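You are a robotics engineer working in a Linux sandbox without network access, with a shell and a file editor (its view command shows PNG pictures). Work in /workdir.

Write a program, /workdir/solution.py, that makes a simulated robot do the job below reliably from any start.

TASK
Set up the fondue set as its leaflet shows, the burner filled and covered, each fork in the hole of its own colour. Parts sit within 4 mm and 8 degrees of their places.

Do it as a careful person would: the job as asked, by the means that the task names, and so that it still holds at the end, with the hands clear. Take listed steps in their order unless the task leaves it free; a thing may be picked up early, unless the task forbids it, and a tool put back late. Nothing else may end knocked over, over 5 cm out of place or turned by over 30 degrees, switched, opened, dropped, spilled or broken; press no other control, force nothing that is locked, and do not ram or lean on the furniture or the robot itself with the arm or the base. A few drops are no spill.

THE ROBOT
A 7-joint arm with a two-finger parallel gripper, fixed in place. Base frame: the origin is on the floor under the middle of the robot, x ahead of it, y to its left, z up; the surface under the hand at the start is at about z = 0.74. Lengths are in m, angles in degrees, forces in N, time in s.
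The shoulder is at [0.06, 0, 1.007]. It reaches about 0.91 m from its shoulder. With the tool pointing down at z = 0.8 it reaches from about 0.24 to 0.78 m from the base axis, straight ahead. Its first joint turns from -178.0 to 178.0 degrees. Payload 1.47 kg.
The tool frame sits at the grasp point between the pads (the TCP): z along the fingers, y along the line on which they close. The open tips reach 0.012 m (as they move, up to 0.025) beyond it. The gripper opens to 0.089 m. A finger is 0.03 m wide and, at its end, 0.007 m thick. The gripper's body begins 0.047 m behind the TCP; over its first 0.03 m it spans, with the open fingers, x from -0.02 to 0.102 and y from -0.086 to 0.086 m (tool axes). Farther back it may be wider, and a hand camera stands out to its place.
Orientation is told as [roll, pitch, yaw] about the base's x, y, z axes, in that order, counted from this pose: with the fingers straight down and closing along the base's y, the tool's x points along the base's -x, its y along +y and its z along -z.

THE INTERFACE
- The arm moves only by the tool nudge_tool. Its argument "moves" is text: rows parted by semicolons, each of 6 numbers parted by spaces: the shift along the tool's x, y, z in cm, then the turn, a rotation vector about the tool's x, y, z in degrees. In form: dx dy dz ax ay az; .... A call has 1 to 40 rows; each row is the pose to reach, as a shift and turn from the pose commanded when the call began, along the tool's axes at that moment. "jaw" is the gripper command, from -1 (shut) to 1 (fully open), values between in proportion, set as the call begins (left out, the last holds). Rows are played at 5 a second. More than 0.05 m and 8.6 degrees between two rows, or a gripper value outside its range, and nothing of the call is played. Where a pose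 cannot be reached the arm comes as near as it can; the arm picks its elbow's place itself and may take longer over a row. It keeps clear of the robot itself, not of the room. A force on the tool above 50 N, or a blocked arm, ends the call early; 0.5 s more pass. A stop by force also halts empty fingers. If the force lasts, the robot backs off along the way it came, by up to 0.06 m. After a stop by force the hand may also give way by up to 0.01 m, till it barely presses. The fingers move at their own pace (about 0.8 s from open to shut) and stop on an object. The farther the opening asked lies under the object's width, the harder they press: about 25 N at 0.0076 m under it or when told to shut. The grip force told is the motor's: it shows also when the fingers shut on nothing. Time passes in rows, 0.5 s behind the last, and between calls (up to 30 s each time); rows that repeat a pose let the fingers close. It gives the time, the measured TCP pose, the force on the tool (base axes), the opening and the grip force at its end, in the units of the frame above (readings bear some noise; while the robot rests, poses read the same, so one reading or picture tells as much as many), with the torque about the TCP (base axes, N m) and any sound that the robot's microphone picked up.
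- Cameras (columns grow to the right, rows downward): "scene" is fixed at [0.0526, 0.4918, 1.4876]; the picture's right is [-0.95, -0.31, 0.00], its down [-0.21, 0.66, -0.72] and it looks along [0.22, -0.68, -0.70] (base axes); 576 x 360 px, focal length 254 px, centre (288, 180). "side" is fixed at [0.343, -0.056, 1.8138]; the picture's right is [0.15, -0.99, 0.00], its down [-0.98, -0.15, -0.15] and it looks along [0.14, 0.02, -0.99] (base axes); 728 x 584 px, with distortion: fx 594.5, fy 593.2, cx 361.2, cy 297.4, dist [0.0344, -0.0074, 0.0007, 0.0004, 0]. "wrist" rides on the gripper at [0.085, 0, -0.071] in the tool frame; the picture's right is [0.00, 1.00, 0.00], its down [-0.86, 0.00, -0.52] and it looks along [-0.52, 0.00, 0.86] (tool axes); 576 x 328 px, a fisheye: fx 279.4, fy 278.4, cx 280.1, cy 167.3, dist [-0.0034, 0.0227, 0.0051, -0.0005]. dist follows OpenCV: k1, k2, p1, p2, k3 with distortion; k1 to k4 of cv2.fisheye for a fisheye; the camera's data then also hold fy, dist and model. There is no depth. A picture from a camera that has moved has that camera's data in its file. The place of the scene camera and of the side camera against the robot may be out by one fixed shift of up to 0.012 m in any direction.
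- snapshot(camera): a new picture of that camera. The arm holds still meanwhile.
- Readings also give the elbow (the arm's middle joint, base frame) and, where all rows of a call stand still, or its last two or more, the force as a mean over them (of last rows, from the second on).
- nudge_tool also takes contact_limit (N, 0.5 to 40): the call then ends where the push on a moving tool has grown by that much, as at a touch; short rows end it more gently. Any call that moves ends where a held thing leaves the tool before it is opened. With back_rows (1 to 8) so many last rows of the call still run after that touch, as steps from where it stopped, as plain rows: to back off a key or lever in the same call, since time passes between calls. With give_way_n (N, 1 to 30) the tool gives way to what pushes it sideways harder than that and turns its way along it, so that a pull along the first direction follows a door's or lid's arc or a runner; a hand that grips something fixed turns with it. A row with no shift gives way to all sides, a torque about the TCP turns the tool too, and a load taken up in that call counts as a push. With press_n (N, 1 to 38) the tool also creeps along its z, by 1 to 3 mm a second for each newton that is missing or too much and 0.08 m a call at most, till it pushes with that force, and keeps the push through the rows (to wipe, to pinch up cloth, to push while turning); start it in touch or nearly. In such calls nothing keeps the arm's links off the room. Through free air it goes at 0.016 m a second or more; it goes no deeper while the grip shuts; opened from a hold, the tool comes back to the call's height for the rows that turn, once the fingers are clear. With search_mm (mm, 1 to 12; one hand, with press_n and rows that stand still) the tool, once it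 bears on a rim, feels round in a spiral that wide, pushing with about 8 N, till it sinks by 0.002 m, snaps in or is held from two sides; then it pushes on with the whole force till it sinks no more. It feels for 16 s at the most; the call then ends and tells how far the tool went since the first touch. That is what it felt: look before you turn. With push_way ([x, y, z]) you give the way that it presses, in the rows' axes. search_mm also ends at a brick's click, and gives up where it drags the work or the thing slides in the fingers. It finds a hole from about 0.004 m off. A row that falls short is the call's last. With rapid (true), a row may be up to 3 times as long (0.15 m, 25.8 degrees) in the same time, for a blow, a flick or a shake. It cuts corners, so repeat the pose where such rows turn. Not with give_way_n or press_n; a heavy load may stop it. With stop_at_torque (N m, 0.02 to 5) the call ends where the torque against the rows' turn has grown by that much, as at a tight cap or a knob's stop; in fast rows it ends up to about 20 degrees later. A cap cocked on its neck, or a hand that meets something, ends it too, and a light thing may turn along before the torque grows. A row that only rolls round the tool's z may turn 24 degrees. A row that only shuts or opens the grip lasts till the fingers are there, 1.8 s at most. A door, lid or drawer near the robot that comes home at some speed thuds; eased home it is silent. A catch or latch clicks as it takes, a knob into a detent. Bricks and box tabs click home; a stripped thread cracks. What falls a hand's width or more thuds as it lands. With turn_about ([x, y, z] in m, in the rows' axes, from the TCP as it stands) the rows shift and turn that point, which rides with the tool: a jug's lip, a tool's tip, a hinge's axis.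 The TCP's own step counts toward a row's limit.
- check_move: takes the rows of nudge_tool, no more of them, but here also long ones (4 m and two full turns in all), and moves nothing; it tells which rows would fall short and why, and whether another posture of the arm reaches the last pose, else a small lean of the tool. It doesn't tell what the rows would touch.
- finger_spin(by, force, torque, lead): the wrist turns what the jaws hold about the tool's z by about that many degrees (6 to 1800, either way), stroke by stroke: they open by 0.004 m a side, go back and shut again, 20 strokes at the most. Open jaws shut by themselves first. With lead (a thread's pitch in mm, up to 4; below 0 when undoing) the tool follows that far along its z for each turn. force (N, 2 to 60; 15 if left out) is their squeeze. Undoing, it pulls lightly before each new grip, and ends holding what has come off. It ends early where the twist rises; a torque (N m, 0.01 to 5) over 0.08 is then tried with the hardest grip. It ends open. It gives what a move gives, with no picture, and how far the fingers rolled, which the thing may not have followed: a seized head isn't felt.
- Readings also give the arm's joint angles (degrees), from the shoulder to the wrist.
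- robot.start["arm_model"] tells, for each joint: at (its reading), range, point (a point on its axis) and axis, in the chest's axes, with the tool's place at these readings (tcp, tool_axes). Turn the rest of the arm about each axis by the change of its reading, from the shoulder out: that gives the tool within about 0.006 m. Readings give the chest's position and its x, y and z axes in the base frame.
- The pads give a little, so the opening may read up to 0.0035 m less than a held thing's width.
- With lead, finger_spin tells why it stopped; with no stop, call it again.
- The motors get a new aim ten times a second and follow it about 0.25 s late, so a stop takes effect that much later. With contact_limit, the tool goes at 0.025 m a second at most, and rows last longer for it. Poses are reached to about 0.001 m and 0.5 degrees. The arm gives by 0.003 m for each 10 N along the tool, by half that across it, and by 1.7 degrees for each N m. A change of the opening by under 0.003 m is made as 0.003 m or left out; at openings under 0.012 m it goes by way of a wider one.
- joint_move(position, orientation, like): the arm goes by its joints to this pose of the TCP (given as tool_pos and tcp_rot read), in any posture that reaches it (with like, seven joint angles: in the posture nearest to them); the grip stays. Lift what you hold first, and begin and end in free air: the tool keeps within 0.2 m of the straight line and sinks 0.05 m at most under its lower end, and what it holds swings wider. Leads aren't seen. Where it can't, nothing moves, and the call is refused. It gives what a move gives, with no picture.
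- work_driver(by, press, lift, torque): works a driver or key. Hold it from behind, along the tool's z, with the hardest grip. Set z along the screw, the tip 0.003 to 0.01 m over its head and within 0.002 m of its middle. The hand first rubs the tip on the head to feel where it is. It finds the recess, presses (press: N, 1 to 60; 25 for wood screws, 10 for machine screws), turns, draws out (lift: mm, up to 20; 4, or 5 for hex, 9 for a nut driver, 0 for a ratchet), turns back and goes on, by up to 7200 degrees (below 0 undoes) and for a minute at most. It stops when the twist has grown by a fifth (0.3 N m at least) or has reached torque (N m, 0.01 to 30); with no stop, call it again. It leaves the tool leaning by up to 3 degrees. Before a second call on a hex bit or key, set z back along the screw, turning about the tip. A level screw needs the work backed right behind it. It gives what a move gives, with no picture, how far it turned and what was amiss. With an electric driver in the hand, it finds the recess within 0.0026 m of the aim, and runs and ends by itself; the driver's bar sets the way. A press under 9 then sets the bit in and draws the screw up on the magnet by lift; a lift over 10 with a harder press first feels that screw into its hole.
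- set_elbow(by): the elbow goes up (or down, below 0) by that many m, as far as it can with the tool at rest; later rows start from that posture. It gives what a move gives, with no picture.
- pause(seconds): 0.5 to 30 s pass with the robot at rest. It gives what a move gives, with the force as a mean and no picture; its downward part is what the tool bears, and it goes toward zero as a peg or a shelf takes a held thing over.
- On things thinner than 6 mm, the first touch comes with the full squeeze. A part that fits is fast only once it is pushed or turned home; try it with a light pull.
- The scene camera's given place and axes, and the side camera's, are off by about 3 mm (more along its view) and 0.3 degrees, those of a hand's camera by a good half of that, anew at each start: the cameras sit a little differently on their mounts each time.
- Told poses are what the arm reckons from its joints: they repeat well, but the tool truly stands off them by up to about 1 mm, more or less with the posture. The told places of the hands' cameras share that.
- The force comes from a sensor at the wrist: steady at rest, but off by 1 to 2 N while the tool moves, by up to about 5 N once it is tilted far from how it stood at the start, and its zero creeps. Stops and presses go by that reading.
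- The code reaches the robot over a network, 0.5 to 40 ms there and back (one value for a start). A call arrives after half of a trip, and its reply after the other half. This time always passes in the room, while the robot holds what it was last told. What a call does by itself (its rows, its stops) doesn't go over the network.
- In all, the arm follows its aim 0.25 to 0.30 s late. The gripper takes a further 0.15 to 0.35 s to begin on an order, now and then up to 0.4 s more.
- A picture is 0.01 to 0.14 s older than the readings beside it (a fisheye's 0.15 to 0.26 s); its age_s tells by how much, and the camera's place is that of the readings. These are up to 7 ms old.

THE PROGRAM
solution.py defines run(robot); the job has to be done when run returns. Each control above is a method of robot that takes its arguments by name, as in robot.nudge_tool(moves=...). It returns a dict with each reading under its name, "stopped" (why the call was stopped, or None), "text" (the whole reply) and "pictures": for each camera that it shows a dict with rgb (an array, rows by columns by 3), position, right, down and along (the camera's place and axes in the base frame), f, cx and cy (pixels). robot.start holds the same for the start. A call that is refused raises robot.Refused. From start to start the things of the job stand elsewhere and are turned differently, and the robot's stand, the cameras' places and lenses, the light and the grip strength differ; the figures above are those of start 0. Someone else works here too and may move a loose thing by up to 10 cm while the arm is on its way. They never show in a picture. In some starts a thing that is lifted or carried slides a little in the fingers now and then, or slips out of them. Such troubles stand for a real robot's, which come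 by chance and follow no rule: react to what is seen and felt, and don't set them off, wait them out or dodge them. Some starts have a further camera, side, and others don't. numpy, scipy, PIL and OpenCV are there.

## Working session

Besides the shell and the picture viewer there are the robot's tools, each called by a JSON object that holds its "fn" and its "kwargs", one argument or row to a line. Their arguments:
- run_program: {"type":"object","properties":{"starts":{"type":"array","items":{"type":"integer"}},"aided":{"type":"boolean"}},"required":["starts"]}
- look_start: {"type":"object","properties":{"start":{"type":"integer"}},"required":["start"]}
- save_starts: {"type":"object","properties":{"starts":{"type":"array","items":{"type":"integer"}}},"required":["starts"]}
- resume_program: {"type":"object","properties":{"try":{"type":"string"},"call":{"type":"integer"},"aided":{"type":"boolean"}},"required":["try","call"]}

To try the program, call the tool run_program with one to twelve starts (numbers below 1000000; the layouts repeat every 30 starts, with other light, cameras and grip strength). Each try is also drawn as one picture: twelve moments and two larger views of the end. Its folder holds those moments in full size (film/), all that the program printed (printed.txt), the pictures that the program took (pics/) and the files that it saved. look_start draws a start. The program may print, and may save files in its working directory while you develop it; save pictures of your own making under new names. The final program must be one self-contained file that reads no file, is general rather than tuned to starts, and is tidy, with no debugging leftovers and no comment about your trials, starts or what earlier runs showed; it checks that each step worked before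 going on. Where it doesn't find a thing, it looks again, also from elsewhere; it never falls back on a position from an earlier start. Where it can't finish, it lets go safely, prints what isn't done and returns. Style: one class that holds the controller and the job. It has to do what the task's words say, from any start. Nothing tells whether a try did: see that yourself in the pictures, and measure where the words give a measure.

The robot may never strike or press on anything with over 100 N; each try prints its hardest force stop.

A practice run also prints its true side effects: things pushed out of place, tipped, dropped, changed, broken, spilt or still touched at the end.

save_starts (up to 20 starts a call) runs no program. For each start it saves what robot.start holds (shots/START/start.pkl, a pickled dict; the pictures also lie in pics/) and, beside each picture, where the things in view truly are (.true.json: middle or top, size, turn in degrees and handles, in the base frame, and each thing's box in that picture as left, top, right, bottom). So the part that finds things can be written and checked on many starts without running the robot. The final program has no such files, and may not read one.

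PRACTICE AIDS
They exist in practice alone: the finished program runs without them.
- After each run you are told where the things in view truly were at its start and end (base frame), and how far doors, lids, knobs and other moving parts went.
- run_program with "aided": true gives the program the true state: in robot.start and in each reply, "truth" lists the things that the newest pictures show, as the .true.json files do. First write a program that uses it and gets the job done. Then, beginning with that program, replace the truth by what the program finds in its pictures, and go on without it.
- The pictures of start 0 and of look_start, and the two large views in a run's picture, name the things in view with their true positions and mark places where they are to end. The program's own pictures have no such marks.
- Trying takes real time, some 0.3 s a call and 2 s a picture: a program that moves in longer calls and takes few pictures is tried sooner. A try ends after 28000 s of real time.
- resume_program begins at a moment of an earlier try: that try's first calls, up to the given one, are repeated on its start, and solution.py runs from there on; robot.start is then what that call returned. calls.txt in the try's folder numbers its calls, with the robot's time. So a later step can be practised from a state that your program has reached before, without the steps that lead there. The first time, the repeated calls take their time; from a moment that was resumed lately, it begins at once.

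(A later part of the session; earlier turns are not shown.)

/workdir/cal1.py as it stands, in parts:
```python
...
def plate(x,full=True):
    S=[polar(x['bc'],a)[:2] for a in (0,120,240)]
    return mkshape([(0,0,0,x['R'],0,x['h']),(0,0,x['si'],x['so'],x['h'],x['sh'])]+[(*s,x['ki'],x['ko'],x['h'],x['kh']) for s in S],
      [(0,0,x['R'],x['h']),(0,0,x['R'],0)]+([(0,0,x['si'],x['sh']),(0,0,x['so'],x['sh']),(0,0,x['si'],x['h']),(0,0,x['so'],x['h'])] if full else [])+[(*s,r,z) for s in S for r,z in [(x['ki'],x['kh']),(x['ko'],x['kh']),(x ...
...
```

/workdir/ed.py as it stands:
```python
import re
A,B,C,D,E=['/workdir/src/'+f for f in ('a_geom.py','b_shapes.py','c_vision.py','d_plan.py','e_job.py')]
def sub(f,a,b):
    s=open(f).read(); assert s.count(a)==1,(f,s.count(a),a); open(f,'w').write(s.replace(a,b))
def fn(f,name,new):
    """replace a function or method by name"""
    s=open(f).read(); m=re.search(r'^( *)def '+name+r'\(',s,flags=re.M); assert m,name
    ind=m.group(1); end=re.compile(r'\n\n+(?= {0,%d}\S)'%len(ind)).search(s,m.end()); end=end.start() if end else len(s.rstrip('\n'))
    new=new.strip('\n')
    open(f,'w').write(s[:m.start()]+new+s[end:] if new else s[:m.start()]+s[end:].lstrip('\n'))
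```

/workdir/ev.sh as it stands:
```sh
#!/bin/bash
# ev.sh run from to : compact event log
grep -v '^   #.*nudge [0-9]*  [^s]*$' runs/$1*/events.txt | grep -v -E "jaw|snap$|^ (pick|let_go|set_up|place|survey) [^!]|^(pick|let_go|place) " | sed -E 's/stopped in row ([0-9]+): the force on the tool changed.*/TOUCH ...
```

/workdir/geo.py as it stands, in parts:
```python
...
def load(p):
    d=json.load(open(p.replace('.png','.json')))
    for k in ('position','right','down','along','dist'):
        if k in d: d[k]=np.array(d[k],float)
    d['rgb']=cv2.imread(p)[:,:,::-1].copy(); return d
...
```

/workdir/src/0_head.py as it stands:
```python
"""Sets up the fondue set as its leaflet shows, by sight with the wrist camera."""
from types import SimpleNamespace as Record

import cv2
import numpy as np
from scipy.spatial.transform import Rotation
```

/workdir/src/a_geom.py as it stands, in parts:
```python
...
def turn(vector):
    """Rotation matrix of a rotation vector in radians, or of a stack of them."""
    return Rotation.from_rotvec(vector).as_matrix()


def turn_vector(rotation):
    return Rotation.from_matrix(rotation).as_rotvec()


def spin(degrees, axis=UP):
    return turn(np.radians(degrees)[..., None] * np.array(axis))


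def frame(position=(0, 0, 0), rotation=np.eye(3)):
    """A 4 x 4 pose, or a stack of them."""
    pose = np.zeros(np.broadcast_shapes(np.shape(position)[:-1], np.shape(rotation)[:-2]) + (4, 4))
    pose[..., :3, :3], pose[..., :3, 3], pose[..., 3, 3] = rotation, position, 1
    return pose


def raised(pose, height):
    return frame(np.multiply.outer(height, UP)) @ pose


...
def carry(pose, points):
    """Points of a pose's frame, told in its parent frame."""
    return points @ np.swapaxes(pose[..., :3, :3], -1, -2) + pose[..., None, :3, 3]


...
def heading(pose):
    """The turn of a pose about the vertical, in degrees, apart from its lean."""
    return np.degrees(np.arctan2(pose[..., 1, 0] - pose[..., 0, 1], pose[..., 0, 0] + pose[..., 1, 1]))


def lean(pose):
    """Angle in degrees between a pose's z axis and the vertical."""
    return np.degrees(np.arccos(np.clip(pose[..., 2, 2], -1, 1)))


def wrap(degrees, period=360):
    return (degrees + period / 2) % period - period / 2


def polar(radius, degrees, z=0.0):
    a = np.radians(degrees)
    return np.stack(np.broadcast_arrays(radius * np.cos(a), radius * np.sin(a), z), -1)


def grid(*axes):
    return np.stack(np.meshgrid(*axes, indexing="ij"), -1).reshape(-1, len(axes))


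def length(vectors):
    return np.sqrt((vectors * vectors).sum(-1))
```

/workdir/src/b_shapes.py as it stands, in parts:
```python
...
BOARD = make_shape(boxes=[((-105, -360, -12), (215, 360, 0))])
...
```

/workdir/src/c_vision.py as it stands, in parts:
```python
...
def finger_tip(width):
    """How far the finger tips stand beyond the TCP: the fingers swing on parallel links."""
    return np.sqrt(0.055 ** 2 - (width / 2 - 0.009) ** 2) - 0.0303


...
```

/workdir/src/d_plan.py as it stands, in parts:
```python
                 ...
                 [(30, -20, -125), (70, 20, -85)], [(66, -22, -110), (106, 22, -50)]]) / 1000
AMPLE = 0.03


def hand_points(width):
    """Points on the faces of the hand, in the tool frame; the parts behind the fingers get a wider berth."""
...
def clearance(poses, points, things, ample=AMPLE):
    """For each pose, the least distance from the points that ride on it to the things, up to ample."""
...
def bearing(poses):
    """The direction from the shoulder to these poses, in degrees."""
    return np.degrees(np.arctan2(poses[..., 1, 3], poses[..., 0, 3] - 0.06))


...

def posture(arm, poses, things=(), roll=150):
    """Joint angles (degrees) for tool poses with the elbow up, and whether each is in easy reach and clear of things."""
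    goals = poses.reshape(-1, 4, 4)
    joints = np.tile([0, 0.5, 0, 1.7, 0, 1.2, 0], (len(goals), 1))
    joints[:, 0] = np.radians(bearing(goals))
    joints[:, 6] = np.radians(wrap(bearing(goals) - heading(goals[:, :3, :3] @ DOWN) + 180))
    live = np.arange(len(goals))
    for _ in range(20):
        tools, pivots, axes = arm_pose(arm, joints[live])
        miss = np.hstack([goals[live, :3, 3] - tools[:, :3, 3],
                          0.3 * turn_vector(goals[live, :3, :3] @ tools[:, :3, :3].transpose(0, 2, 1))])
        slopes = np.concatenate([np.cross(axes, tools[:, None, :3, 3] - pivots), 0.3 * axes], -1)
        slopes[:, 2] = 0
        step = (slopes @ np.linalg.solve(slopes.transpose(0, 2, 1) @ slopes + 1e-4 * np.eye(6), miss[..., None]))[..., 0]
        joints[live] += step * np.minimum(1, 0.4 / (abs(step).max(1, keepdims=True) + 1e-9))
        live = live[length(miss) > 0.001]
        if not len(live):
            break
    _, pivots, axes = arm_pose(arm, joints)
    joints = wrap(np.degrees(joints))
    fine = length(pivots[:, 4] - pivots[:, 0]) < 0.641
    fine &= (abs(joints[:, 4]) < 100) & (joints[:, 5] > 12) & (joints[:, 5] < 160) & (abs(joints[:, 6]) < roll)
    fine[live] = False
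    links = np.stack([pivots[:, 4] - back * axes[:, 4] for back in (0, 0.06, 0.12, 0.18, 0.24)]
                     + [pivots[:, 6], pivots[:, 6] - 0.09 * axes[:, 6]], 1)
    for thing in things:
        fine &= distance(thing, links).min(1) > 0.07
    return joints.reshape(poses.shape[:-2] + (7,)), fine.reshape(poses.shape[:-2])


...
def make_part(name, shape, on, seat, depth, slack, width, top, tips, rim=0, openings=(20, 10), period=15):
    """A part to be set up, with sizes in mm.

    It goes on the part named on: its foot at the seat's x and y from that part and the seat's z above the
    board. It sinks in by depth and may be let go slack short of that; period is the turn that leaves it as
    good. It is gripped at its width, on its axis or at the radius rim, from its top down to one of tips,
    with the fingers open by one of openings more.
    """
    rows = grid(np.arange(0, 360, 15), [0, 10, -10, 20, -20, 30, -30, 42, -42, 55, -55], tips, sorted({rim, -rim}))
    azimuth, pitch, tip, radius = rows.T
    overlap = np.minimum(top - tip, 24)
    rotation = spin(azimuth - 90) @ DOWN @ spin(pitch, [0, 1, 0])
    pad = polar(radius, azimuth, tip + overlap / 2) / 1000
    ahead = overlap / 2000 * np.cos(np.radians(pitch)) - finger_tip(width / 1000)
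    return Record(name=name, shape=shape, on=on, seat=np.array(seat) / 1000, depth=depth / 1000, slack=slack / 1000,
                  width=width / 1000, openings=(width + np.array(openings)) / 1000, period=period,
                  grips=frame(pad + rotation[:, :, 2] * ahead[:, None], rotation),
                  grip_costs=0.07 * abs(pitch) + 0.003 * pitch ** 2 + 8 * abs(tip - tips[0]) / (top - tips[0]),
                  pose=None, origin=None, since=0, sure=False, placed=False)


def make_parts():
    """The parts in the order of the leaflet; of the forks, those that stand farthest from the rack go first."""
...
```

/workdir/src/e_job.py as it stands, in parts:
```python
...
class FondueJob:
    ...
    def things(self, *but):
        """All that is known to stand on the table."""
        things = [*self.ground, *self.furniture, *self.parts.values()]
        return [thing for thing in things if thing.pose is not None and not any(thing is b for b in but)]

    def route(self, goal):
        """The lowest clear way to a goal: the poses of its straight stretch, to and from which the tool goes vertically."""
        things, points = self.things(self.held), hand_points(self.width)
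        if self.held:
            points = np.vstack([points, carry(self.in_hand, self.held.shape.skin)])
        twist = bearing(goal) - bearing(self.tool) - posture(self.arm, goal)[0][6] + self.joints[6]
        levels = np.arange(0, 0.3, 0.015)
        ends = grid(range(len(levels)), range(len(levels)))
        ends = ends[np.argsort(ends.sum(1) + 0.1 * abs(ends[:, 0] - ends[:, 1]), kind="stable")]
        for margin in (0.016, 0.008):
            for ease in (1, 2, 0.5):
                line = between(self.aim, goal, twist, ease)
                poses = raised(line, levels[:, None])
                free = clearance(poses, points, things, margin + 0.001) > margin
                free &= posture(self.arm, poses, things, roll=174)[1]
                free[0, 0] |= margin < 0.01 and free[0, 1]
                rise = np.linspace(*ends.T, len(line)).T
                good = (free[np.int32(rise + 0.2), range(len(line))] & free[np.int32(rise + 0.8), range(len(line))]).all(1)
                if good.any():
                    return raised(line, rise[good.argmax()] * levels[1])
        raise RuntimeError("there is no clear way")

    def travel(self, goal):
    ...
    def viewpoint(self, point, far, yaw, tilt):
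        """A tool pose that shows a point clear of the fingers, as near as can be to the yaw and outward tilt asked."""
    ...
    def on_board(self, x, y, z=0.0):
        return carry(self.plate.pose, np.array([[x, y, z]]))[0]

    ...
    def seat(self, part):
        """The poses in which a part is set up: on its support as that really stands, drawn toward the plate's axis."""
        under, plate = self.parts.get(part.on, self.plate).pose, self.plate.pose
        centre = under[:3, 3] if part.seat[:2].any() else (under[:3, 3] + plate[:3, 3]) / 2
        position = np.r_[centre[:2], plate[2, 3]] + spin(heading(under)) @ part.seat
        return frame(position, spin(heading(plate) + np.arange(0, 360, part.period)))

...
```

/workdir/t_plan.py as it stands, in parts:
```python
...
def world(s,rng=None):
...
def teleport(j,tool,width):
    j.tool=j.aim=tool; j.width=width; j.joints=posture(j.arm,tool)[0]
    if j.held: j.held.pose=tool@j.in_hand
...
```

```bash
cd /workdir; export OMP_NUM_THREADS=1; cat > t2.py <<'E'
from t_plan import *
for s in (14,22,23):
    j=world(s); p=j.parts['pot']; teleport(j,j.viewpoint(j.on_board(.13,-.26,.008),.34,100,15),.089)
    for n in list(j.parts)[:8]: j.parts[n].pose=j.seat(j.parts[n])[0]
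    print(s,j.plate.pose[:3,3],p.pose[:3,3],lean(p.pose),heading(p.pose),p.pose[:3,2])
    rows=grid(np.arange(0,360,15),[0,10,-10,20,-20,30,-30,42,-42,55,-55],(40,48),(-55.4,55.4))
    tools=p.pose@p.grips; L=lean(tools[:,:3,:3]@DOWN)
    J,f=posture(j.arm,tools,j.things(p)); f2=posture(j.arm,raised(tools,.045))[1]
    own=clearance(tools,hand_points(.024),[p],.002); oth=clearance(tools,hand_points(.024),j.things(p))
    for i in np.flatnonzero(f&(L<70)&(rows[:,2]==40)): print(rows[i],'lean %.0f'%L[i],f2[i],'own %.1f oth %.1f'%(own[i]*1000,oth[i]*1000),J[i].round())
print(j.arm.pivots, np.degrees(j.arm.rest)); st=pickle.load(open('shots/0/start.pkl','rb')); print(st['arm_model']['range'])
E
python t2.py
```

```text
14 [0.55  0.01  0.752] [0.7657 0.329  0.7516] 15.999999999999972 18.000000000000004 [0.2756 0.     0.9613]
[ 45.  -42.   40.  -55.4] lean 29 True own 0.3 oth 30.0 [  29.   61.    0.   54.  -31.   59. -112.]
[ 45.  -55.   40.  -55.4] lean 41 True own -1.7 oth 26.8 [ 31.  55.   0.  67. -51.  51. -94.]
[ 60.  -42.   40.  -55.4] lean 27 True own 0.3 oth 30.0 [  25.   55.    0.   66.  -27.   42. -126.]
[ 60.  -55.   40.  -55.4] lean 39 True own -1.7 oth 27.7 [  26.   50.    0.   78.  -53.   31. -102.]
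[ 75.  -42.   40.  -55.4] lean 26 False own -1.6 oth 30.0 [  22.   54.    0.   70.  -15.   32. -150.]
[ 75.  -42.   40.   55.4] lean 26 False own -1.9 oth 30.0 [  31.   69.    0.   42.  -16.   46. -143.]
[ 75.  -55.   40.  -55.4] lean 39 True own -1.7 oth 25.5 [  20.   50.    0.   82.  -46.   14. -121.]
[ 75.  -55.   40.   55.4] lean 39 True own -2.5 oth 27.1 [  30.   60.    0.   64.  -40.   26. -120.]
[105.  -55.   40.  -55.4] lean 42 True own -2.5 oth 9.2 [ 20.  57.   0.  72.  53.  18. 125.]
[120.  -30.   40.   55.4] lean 22 False own 2.0 oth 30.0 [ 23.  66.   0.  43.  21.  59. 150.]
[120.  -42.   40.   55.4] lean 33 True own 0.3 oth 30.0 [ 24.  54.   0.  68.  37.  37. 135.]
[120.  -55.   40.  -55.4] lean 45 True own -1.7 oth -2.3 [ 16.  64.   0.  58.  57.  36. 112.]
[120.  -55.   40.   55.4] lean 45 True own -1.7 oth 21.9 [ 25.  50.   0.  79.  67.  25. 107.]
[135.  -42.   40.   55.4] lean 37 True own 0.3 oth 30.0 [ 20.  57.   0.  63.  44.  50. 116.]
[135.  -55.   40.   55.4] lean 49 True own -1.7 oth 16.3 [19. 52.  0. 75. 67. 43. 95.]
[150.  -42.   40.   55.4] lean 41 True own 0.3 oth 30.0 [ 15.  65.   0.  47.  45.  67. 105.]
[150.  -55.   40.   55.4] lean 53 True own -1.7 oth 9.2 [14. 60.  0. 62. 62. 61. 90.]
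[225.   42.   40.   55.4] lean 29 True own 0.3 oth 30.0 [ 29.  61.   0.  53. -31.  59.  68.]
[225.   55.   40.   55.4] lean 41 True own -1.7 oth 30.0 [ 31.  55.   0.  67. -51.  51.  86.]
[240.   42.   40.   55.4] lean 27 True own 0.3 oth 30.0 [ 25.  55.   0.  66. -27.  42.  54.]
[240.   55.   40.   55.4] lean 39 True own -1.7 oth 30.0 [ 26.  50.   0.  78. -53.  31.  78.]
[255.   30.   40.   55.4] lean 14 False own -2.3 oth 29.3 [22. 66.  0. 43. -4. 57. 21.]
[255.   42.   40.  -55.4] lean 26 False own -1.9 oth 30.0 [ 31.  69.   0.  42. -16.  46.  37.]
[255.   42.   40.   55.4] lean 26 True own -1.6 oth 30.0 [ 22.  54.   0.  70. -15.  32.  30.]
[255.   55.   40.  -55.4] lean 39 True own -2.5 oth 30.0 [ 30.  60.   0.  64. -40.  26.  60.]
[255.   55.   40.   55.4] lean 39 True own -1.7 oth 30.0 [ 20.  50.   0.  82. -46.  14.  59.]
[270.   42.   40.  -55.4] lean 27 True own -2.5 oth 30.0 [29. 59.  0. 61. -1. 32. 13.]
[270.   42.   40.   55.4] lean 27 True own -2.5 oth 30.0 [20. 57.  0. 68.  6. 29. -1.]
[285.   42.   40.  -55.4] lean 30 True own -1.6 oth 30.0 [ 27.  55.   0.  68.  20.  30. -18.]
[285.   42.   40.   55.4] lean 30 True own -1.9 oth 10.4 [ 18.  62.   0.  57.  24.  37. -28.]
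[285.   55.   40.   55.4] lean 42 True own -2.5 oth 16.2 [ 20.  57.   0.  72.  53.  18. -55.]
[300.   30.   40.  -55.4] lean 22 False own 2.0 oth 30.0 [ 23.  66.   0.  43.  21.  59. -30.]
[300.   42.   40.  -55.4] lean 33 True own 0.3 oth 30.0 [ 24.  54.   0.  68.  37.  37. -45.]
[300.   55.   40.  -55.4] lean 45 True own -1.7 oth 30.0 [ 25.  50.   0.  79.  67.  25. -73.]
[300.   55.   40.   55.4] lean 45 True own -1.7 oth -2.3 [ 16.  64.   0.  58.  57.  36. -68.]
[315.   42.   40.  -55.4] lean 37 True own 0.3 oth 30.0 [ 20.  57.   0.  63.  44.  50. -64.]
[315.   55.   40.  -55.4] lean 49 True own -1.7 oth 30.0 [ 19.  52.   0.  75.  67.  43. -85.]
[330.   42.   40.  -55.4] lean 41 True own 0.3 oth 30.0 [ 15.  65.   0.  47.  45.  67. -75.]
[330.   55.   40.  -55.4] lean 53 True own -1.7 oth 30.0 [ 14.  60.   0.  62.  62.  61. -90.]
22 [0.55  0.01  0.752] [0.7744 0.339  0.7491] 13.000000000000025 -21.0 [0.225  0.     0.9744]
[  0.   42.   40.  -55.4] lean 39 True own 0.3 oth 30.0 [ 19.  60.   0.  59.  46.  53. -71.]
[  0.   55.   40.  -55.4] lean 51 True own -1.7 oth 30.0 [ 18.  56.   0.  70.  67.  47. -91.]
[ 15.   55.   40.  -55.4] lean 55 True own -1.7 oth 30.0 [ 13.  66.   0.  52.  61.  67. -93.]
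[ 75.  -55.   40.  -55.4] lean 45 True own -1.7 oth 19.6 [ 35.  64.   0.  52. -50.  63. -89.]
[ 90.  -42.   40.  -55.4] lean 30 True own -2.5 oth 30.0 [  28.   59.    0.   59.  -34.   49. -113.]
[ 90.  -55.   40.  -55.4] lean 43 True own -2.3 oth 19.0 [ 30.  54.   0.  71. -56.  42. -92.]
[105.  -30.   40.  -55.4] lean 17 True own -1.7 oth 30.0 [  24.   66.    0.   45.  -12.   56. -145.]
[105.  -42.   40.  -55.4] lean 29 True own -1.9 oth 30.0 [  24.   55.    0.   68.  -27.   35. -130.]
[105.  -55.   40.  -55.4] lean 42 True own -2.5 oth 19.0 [  24.   52.    0.   78.  -59.   24. -101.]
[105.  -55.   40.   55.4] lean 42 True own -1.7 oth 19.5 [  33.   69.    0.   48.  -45.   38. -111.]
[120.  -42.   40.   55.4] lean 29 True own 0.3 oth 30.0 [  30.   66.    0.   51.  -15.   37. -148.]
[120.  -55.   40.   55.4] lean 42 True own -1.7 oth 19.1 [  29.   60.    0.   67.  -44.   17. -121.]
[150.  -42.   40.  -55.4] lean 33 True own 0.3 oth 8.9 [ 18.  67.   0.  50.  29.  38. 143.]
[150.  -42.   40.   55.4] lean 33 False own 0.3 oth 30.0 [ 27.  56.   0.  69.  28.  28. 149.]
[150.  -55.   40.  -55.4] lean 45 True own -1.7 oth 0.9 [ 20.  61.   0.  66.  59.  22. 115.]
[150.  -55.   40.   55.4] lean 45 True own -1.7 oth 16.6 [ 30.  53.   0.  77.  65.  13. 115.]
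[165.  -30.   40.   55.4] lean 25 True own 2.0 oth 30.0 [ 23.  66.   0.  44.  24.  57. 141.]
[165.  -42.   40.   55.4] lean 36 True own 0.3 oth 30.0 [ 24.  56.   0.  67.  42.  38. 125.]
[165.  -55.   40.  -55.4] lean 48 True own -1.7 oth -3.9 [ 15.  70.   0.  48.  57.  41. 108.]
[165.  -55.   40.   55.4] lean 48 True own -1.7 oth 12.8 [24. 52.  0. 77. 71. 29. 97.]
[180.  -42.   40.   55.4] lean 39 True own 0.3 oth 30.0 [ 19.  60.   0.  59.  46.  53. 109.]
[180.  -55.   40.   55.4] lean 51 True own -1.7 oth 7.7 [18. 56.  0. 70. 67. 47. 90.]
[195.  -55.   40.   55.4] lean 55 True own -1.7 oth 1.5 [13. 66.  0. 52. 61. 67. 87.]
[255.   55.   40.   55.4] lean 45 True own -1.7 oth 30.0 [ 35.  64.   0.  52. -51.  63.  91.]
[270.   42.   40.   55.4] lean 30 True own -2.5 oth 30.0 [ 28.  59.   0.  60. -34.  49.  67.]
[270.   55.   40.   55.4] lean 43 True own -2.3 oth 30.0 [ 30.  54.   0.  71. -56.  42.  88.]
[285.   30.   40.   55.4] lean 17 True own -1.7 oth 30.0 [ 24.  66.   0.  45. -12.  56.  35.]
[285.   42.   40.   55.4] lean 29 True own -1.9 oth 30.0 [ 24.  55.   0.  68. -27.  35.  50.]
[285.   55.   40.  -55.4] lean 42 True own -1.7 oth 30.0 [ 33.  69.   0.  48. -45.  38.  69.]
[285.   55.   40.   55.4] lean 42 True own -2.5 oth 30.0 [ 24.  52.   0.  78. -59.  24.  79.]
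[300.   30.   40.   55.4] lean 17 False own 2.0 oth 30.0 [22. 67.  0. 44. -2. 52. 14.]
[300.   42.   40.  -55.4] lean 29 True own 0.3 oth 30.0 [ 30.  66.   0.  51. -15.  36.  32.]
[300.   42.   40.   55.4] lean 29 True own -0.3 oth 30.0 [ 22.  56.   0.  70. -11.  26.  22.]
[300.   55.   40.  -55.4] lean 42 True own -1.7 oth 30.0 [ 29.  59.   0.  67. -44.  17.  59.]
[315.   42.   40.  -55.4] lean 31 True own 0.3 oth 30.0 [29. 59.  0. 65.  4. 26.  3.]
[315.   42.   40.   55.4] lean 31 True own 0.3 oth 25.1 [ 20.  59.   0.  65.  14.  27. -13.]
[330.   30.   40.  -55.4] lean 21 False own 2.0 oth 30.0 [ 26.  67.   0.  43.  15.  53. -18.]
[330.   42.   40.  -55.4] lean 33 True own 0.3 oth 30.0 [ 27.  56.   0.  69.  28.  28. -31.]
[330.   42.   40.   55.4] lean 33 True own 0.3 oth 8.9 [ 18.  67.   0.  51.  29.  38. -37.]
[330.   55.   40.  -55.4] lean 45 True own -1.7 oth 30.0 [ 30.  53.   0.  77.  65.  13. -65.]
[330.   55.   40.   55.4] lean 45 True own -1.7 oth 10.2 [ 20.  61.   0.  66.  59.  22. -65.]
[345.   30.   40.  -55.4] lean 25 True own 2.0 oth 30.0 [ 23.  66.   0.  44.  24.  57. -39.]
[345.   42.   40.  -55.4] lean 36 True own 0.3 oth 30.0 [ 24.  56.   0.  67.  42.  38. -56.]
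[345.   55.   40.  -55.4] lean 48 True own -1.7 oth 30.0 [ 24.  52.   0.  77.  71.  29. -83.]
[345.   55.   40.   55.4] lean 48 True own -1.7 oth -3.1 [ 15.  71.   0.  48.  57.  41. -72.]
23 [0.55  0.06  0.752] [0.7693 0.372  0.7504] 15.000000000000018 100.0 [0.2588 0.     0.9659]
[  0.  -55.   40.   55.4] lean 40 True own -1.7 oth 24.4 [  32.   63.    0.   60.  -35.   22. -128.]
[ 30.  -55.   40.  -55.4] lean 44 True own -1.7 oth 2.9 [ 21.  63.   0.  61.  53.  24. 123.]
[ 30.  -55.   40.   55.4] lean 44 True own -1.7 oth 21.3 [ 31.  55.   0.  73.  55.  15. 127.]
[ 45.  -42.   40.   55.4] lean 35 True own 0.3 oth 30.0 [ 25.  60.   0.  59.  39.  42. 130.]
[ 45.  -55.   40.   55.4] lean 47 True own -1.7 oth 16.8 [ 26.  54.   0.  72.  66.  31. 105.]
[ 60.  -42.   40.   55.4] lean 39 True own -0.3 oth 30.0 [ 21.  65.   0.  50.  44.  57. 115.]
[ 60.  -55.   40.   55.4] lean 51 True own -1.7 oth 10.8 [20. 58.  0. 65. 65. 49. 95.]
[ 75.  -55.   40.   55.4] lean 55 True own -2.5 oth 3.7 [15. 71.  0. 43. 60. 69. 93.]
[150.   42.   40.   55.4] lean 28 True own 0.3 oth 30.0 [ 31.  65.   0.  47. -29.  56.  63.]
[150.   55.   40.   55.4] lean 41 True own -1.7 oth 30.0 [ 32.  58.   0.  63. -50.  46.  82.]
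[165.   42.   40.   55.4] lean 27 True own 0.3 oth 30.0 [ 27.  59.   0.  59. -23.  41.  47.]
[165.   55.   40.   55.4] lean 40 True own -1.7 oth 30.0 [ 27.  54.   0.  73. -51.  27.  72.]
[180.   42.   40.   55.4] lean 27 True own 0.3 oth 30.0 [24. 60.  0. 62. -8. 32. 21.]
[180.   55.   40.  -55.4] lean 40 True own -1.7 oth 30.0 [ 32.  63.   0.  60. -35.  22.  52.]
[195.   42.   40.  -55.4] lean 29 True own 0.3 oth 30.0 [31. 63.  0. 54.  4. 33.  5.]
[195.   42.   40.   55.4] lean 29 True own 0.3 oth 19.4 [22. 63.  0. 56. 12. 33. -9.]
[210.   42.   40.  -55.4] lean 32 True own 0.3 oth 30.0 [ 29.  60.   0.  61.  25.  33. -26.]
[210.   55.   40.  -55.4] lean 44 True own -1.7 oth 30.0 [ 31.  55.   0.  73.  55.  15. -53.]
[210.   55.   40.   55.4] lean 44 True own -1.7 oth 3.8 [ 21.  63.   0.  61.  53.  24. -57.]
[225.   42.   40.  -55.4] lean 35 True own 0.3 oth 30.0 [ 25.  60.   0.  59.  39.  42. -50.]
[225.   55.   40.  -55.4] lean 47 True own -1.7 oth 30.0 [ 26.  54.   0.  72.  66.  31. -75.]
[240.   42.   40.  -55.4] lean 39 True own -0.3 oth 30.0 [ 21.  65.   0.  49.  44.  57. -65.]
[240.   55.   40.  -55.4] lean 51 True own -1.7 oth 30.0 [ 20.  58.   0.  65.  65.  49. -85.]
[255.   55.   40.  -55.4] lean 55 True own -2.5 oth 30.0 [ 15.  71.   0.  43.  60.  69. -87.]
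[330.  -42.   40.  -55.4] lean 28 True own 0.3 oth 30.0 [  31.   65.    0.   47.  -29.   56. -117.]
[330.  -55.   40.  -55.4] lean 41 True own -1.7 oth 24.3 [ 32.  58.   0.  63. -50.  46. -98.]
[345.  -42.   40.  -55.4] lean 27 True own 0.3 oth 30.0 [  27.   59.    0.   59.  -23.   41. -133.]
[345.  -55.   40.  -55.4] lean 40 True own -1.7 oth 24.2 [  27.   54.    0.   73.  -51.   27. -108.]
[[ 0.0599 -0.0001  1.007 ]
 [ 0.0599 -0.0001  1.007 ]
 [ 0.0189 -0.058   1.2913]
 [ 0.0608 -0.0288  1.3033]
 [ 0.3451  0.1763  1.3229]
 [ 0.3451  0.1763  1.3229]
 [ 0.406   0.222   1.2259]] [  54.69  -14.02  -19.19  112.81   -4.6    80.46 -143.22]
[[-175.0, 175.0], [-116.0, 118.0], [-175.0, 175.0], [-3.0, 181.0], [-175.0, 175.0], [-95.0, 178.0], [-175.0, 175.0]]
```

```bash
cd /workdir; export OMP_NUM_THREADS=1; cp -r src src_v1; cat > e1.py <<'E'
from ed import *
sub(D,'''def posture(arm, poses, things=(), roll=150):
    """Joint angles (degrees) for tool poses with the elbow up, and whether each is in easy reach and clear of things."""''',
'''def posture(arm, poses, things=(), easy=True):
    """Joint angles (degrees) for tool poses with the elbow up, and whether each is in (easy) reach and clear of things."""''')
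sub(D,'''    fine = length(pivots[:, 4] - pivots[:, 0]) < 0.641
    fine &= (abs(joints[:, 4]) < 100) & (joints[:, 5] > 12) & (joints[:, 5] < 160) & (abs(joints[:, 6]) < roll)
''','''    stretch, twist, roll = (0.641, 105, 160) if easy else (0.646, 125, 173)
    fine = (length(pivots[:, 4] - pivots[:, 0]) < stretch) & (joints[:, 3] < 165) & (abs(joints[:, 4]) < twist)
    fine &= (joints[:, 5] > 12) & (joints[:, 5] < 160) & (abs(joints[:, 6]) < roll)
''')
fn(D,'between','''
def between(start, goal, step=0.025, twist=0.0, ease=1.0, split=1):
    """Poses from start to goal, turning about the vertical by about twist degrees; one row may take split of them."""
    change = goal[:3, :3] @ start[:3, :3].T
    twist += wrap(heading(change) - twist)
    swing, shift = turn_vector(spin(-twist) @ change), goal[:3, 3] - start[:3, 3]
    turning = (abs(twist) + np.degrees(length(swing))) * max(ease, 1 / ease)
    t = np.linspace(0, 1, split * int(max(length(shift) / step, turning / 7.5) + 1) + 1)
    s = t ** ease if ease >= 1 else 1 - (1 - t) ** (1 / ease)
    return frame(start[:3, 3] + np.outer(t, shift), spin(s * twist) @ turn(np.outer(s, swing)) @ start[:3, :3])


def cheapest_levels(costs):
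    """For costs by step and level: a level for each step, changing by one at most, that costs least in all."""
    totals = costs.copy()
    for step in range(1, len(costs)):
        totals[step] += minimum_filter1d(totals[step - 1], 3)
    levels = [totals[-1].argmin()]
    for row in totals[-2::-1]:
        low = max(levels[0] - 1, 0)
        levels.insert(0, low + row[low:levels[0] + 2].argmin())
    return levels
''')
sub('/workdir/src/0_head.py','from scipy.spatial','from scipy.ndimage import minimum_filter1d\nfrom scipy.spatial')
fn(E,'route','''
    def route(self, goal):
        """A low, clear way to a goal, straight as seen from above; to and from its ends the tool goes vertically."""
        things, points = self.things(self.held), hand_points(self.width)
        things.append(Record(shape=BOARD, pose=raised(self.plate.pose, 0.018)))
        if self.held:
            points = np.vstack([points, carry(self.in_hand, self.held.shape.skin)])
        twist = bearing(goal) - bearing(self.tool) - posture(self.arm, goal)[0][6] + self.joints[6]
        heights, best = np.arange(0, 0.3, 0.012), (0.002, None)
        for ease in (1, 2, 0.5):
            poses = raised(between(self.aim, goal, 0.025, twist, ease, split=2)[:, None], heights)
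            gaps = clearance(poses, points, things, 0.02) * posture(self.arm, poses, things, easy=False)[1]
            costs = np.where(gaps > 0.002, 4e4 * (0.02 - gaps) ** 2 + 10 * heights, 1e6)
            chosen = range(len(poses)), cheapest_levels(costs)
            if gaps[chosen].min() > best[0]:
                best = gaps[chosen].min(), poses[chosen][::2]
            if best[0] > 0.012:
                break
        if best[1] is None:
            raise RuntimeError("there is no clear way")
        return best[1]
''')
sub(D,'''    pad = polar(radius, azimuth, tip + overlap / 2) / 1000
''','''    pad = polar(radius, azimuth, tip + overlap / 2) / 1000
    if rim:
        sine = np.sin(np.radians(pitch))
        pad += polar((overlap / 2 + 7.5) * sine * abs(sine) / np.cos(np.radians(pitch)), azimuth - 90) / 1000 * SIGN
''')
sub(D,"AMPLE = 0.03\n","AMPLE = 0.03\nSIGN = -1\n")
E
python e1.py; cat > t2.py <<'E'
from lib import *
p=[q for q in make_parts() if q.name=='pot'][0]
rows=grid(np.arange(0,360,15),[0,10,-10,20,-20,30,-30,42,-42,55,-55],(40,48),(-55.4,55.4))
for i in np.flatnonzero((rows[:,0]==0)&(rows[:,3]>0)):
    g=p.grips[i]; P=carry(g,grid(np.linspace(-.015,.015,31),[0],finger_tip(.005)-np.linspace(0,.06,61))); P=P[P[:,2]<0.0675]
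    print(rows[i],'chord %.1f %.1f low %.1f'%(P[:,1].min()*1e3,P[:,1].max()*1e3,P[:,2].min()*1e3),'at0 %.1f'%(P[abs(P[:,1])<.001,2].min()*1e3))
E
python t2.py
```

```text
[ 0.   0.  40.  55.4] chord -15.0 15.0 low 40.0 at0 40.0
[ 0.   0.  48.  55.4] chord -15.0 15.0 low 48.0 at0 48.0
[ 0.  10.  40.  55.4] chord -17.3 17.4 low 37.7 at0 39.8
[ 0.  10.  48.  55.4] chord -16.4 16.9 low 45.6 at0 47.7
[  0.  -10.   40.   55.4] chord -17.4 17.3 low 37.7 at0 39.8
[  0.  -10.   48.   55.4] chord -16.9 16.4 low 45.6 at0 47.7
[ 0.  20.  40.  55.4] chord -19.1 20.4 low 36.2 at0 39.0
[ 0.  20.  48.  55.4] chord -17.5 19.3 low 43.9 at0 47.0
[  0.  -20.   40.   55.4] chord -20.4 19.1 low 36.2 at0 39.0
[  0.  -20.   48.   55.4] chord -19.3 17.5 low 43.9 at0 47.0
[ 0.  30.  40.  55.4] chord -20.1 23.8 low 35.5 at0 36.5
[ 0.  30.  48.  55.4] chord -18.0 22.0 low 42.8 at0 44.8
[  0.  -30.   40.   55.4] chord -23.8 20.1 low 35.5 at0 36.5
[  0.  -30.   48.   55.4] chord -22.0 18.0 low 42.8 at0 44.8
[ 0.  42.  40.  55.4] chord -22.2 28.9 low 35.3 at0 42.0
[ 0.  42.  48.  55.4] chord -18.9 26.1 low 42.2 at0 45.9
[  0.  -42.   40.   55.4] chord -28.9 22.2 low 35.3 at0 42.0
[  0.  -42.   48.   55.4] chord -26.1 18.9 low 42.2 at0 45.9
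[ 0.  55.  40.  55.4] chord -25.2 37.1 low 35.7 at0 49.5
[ 0.  55.  48.  55.4] chord -20.3 33.0 low 42.1 at0 53.0
[  0.  -55.   40.   55.4] chord -37.1 25.2 low 35.7 at0 49.5
[  0.  -55.   48.   55.4] chord -33.0 20.3 low 42.1 at0 53.0
```

```bash
cd /workdir; export OMP_NUM_THREADS=1; cat > e1.py <<'E'
from ed import *
sub(D,'''    if rim:
        sine = np.sin(np.radians(pitch))
        pad += polar((overlap / 2 + 7.5) * sine * abs(sine) / np.cos(np.radians(pitch)), azimuth - 90) / 1000 * SIGN
''','''    pad += polar(5e-6 * pitch * abs(pitch) * bool(rim), azimuth + 90)
''')
sub(D,"SIGN = -1\n","")
E
python e1.py; python t2.py | sed -n '11,20p'; W=170 ./ev.sh 019_start22 | sed -n '/left the tool/,$p' | tail -42 | head -24; grep snap runs/019_start22/events.txt | tail -45 | head -14 | tr '\n' ' '
```

```text
[ 0.  30.  40.  55.4] chord -21.3 22.7 low 35.5 at0 37.0
[ 0.  30.  48.  55.4] chord -18.4 21.6 low 42.8 at0 44.8
[  0.  -30.   40.   55.4] chord -22.7 21.3 low 35.5 at0 37.0
[  0.  -30.   48.   55.4] chord -21.6 18.4 low 42.8 at0 44.8
[ 0.  42.  40.  55.4] chord -25.1 26.0 low 35.3 at0 38.3
[ 0.  42.  48.  55.4] chord -20.3 24.7 low 42.2 at0 44.4
[  0.  -42.   40.   55.4] chord -26.0 25.1 low 35.3 at0 38.3
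[  0.  -42.   48.   55.4] chord -24.7 20.3 low 42.2 at0 44.4
[ 0.  55.  40.  55.4] chord -32.9 29.4 low 35.7 at0 43.8
[ 0.  55.  48.  55.4] chord -25.0 28.2 low 42.1 at0 49.5
recover leg 1 ...
 recover leg 1 [556.7 84.5 838.9] l0 h-16 ERR [-21.3 -56.5 70.9] tilt 101 yaw -159 0.0s
 find leg 1 [556.7 84.5 838.9] l0 h-16 ERR [-21.3 -56.5 70.9] tilt 101 yaw -159 False 0.14 0.12 0.0 0.7s
 find leg 1 [556.7 84.5 838.9] l0 h-16 ERR [-21.3 -56.5 70.9] tilt 101 yaw -159 False 0.14 0.05 0.0 1.3s
 find leg 1 [556.7 84.5 838.9] l0 h-16 ERR [-21.3 -56.5 70.9] tilt 101 yaw -159 False 0.12 0.07 0.0 1.9s
 find leg 1 [556.7 84.5 838.9] l0 h-16 ERR [-21.3 -56.5 70.9] tilt 101 yaw -159 False 0.1 0.1 4.8s
 find leg 1 [556.7 84.5 838.9] l0 h-16 ERR [-21.3 -56.5 70.9] tilt 101 yaw -159 False 0.11 0.1 5.6s
 find leg 1 [556.7 84.5 838.9] l0 h-16 ERR [-21.3 -56.5 70.9] tilt 101 yaw -159 False 0.09 0.11 5.7s
 find leg 1 [556.7 84.5 838.9] l0 h-16 ERR [-21.3 -56.5 70.9] tilt 101 yaw -159 False 0.12 0.14 6.2s
 find leg 1 [556.7 84.5 838.9] l0 h-16 ERR [-21.3 -56.5 70.9] tilt 101 yaw -159 False 0.21 0.09 6.2s
 find leg 1 [556.7 84.5 838.9] l0 h-16 ERR [-21.3 -56.5 70.9] tilt 101 yaw -159 False 0.21 0.09 6.7s
 find leg 1 [556.7 84.5 838.9] l0 h-16 ERR [-21.3 -56.5 70.9] tilt 101 yaw -159 False 0.21 0.09 6.9s
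 pick !! the leg 1 was not found []
recover leg 1 ...
 recover leg 1 [556.7 84.5 838.9] l0 h-16 ERR [-21.3 -56.5 70.9] tilt 101 yaw -159 0.0s
 find leg 1 [556.7 84.5 838.9] l0 h-16 ERR [-21.3 -56.5 70.9] tilt 101 yaw -159 False 0.16 0.08 0.0 0.6s
 find leg 1 [556.7 84.5 838.9] l0 h-16 ERR [-21.3 -56.5 70.9] tilt 101 yaw -159 False 0.06 0.11 0.0 1.2s
 find leg 1 [556.7 84.5 838.9] l0 h-16 ERR [-21.3 -56.5 70.9] tilt 101 yaw -159 False 0.15 0.08 0.0 1.7s
 find leg 1 [556.7 84.5 838.9] l0 h-16 ERR [-21.3 -56.5 70.9] tilt 101 yaw -159 False 0.13 0.07 4.8s
 find leg 1 [556.7 84.5 838.9] l0 h-16 ERR [-21.3 -56.5 70.9] tilt 101 yaw -159 False 0.1 0.09 5.8s
 find leg 1 [556.7 84.5 838.9] l0 h-16 ERR [-21.3 -56.5 70.9] tilt 101 yaw -159 False 0.07 0.1 5.9s
 find leg 1 [556.7 84.5 838.9] l0 h-16 ERR [-21.3 -56.5 70.9] tilt 101 yaw -159 False 0.12 0.13 6.6s
 find leg 1 [556.7 84.5 838.9] l0 h-16 ERR [-21.3 -56.5 70.9] tilt 101 yaw -159 False 0.22 0.07 6.4s
 find leg 1 [556.7 84.5 838.9] l0 h-16 ERR [-21.3 -56.5 70.9] tilt 101 yaw -159 False 0.22 0.11 6.7s
   #142 snap    #151 snap    #160 snap    #164 snap    #167 snap    #178 snap    #181 snap    #185 snap    #189 snap    #192 snap    #195 snap    #198 snap    #201 snap    #204 snap 
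```

```bash
cd /workdir; export OMP_NUM_THREADS=1; RAW=1 K=1.4 python dbg.py 019_start22 178 181 185 201
```

```text
(no output)
```

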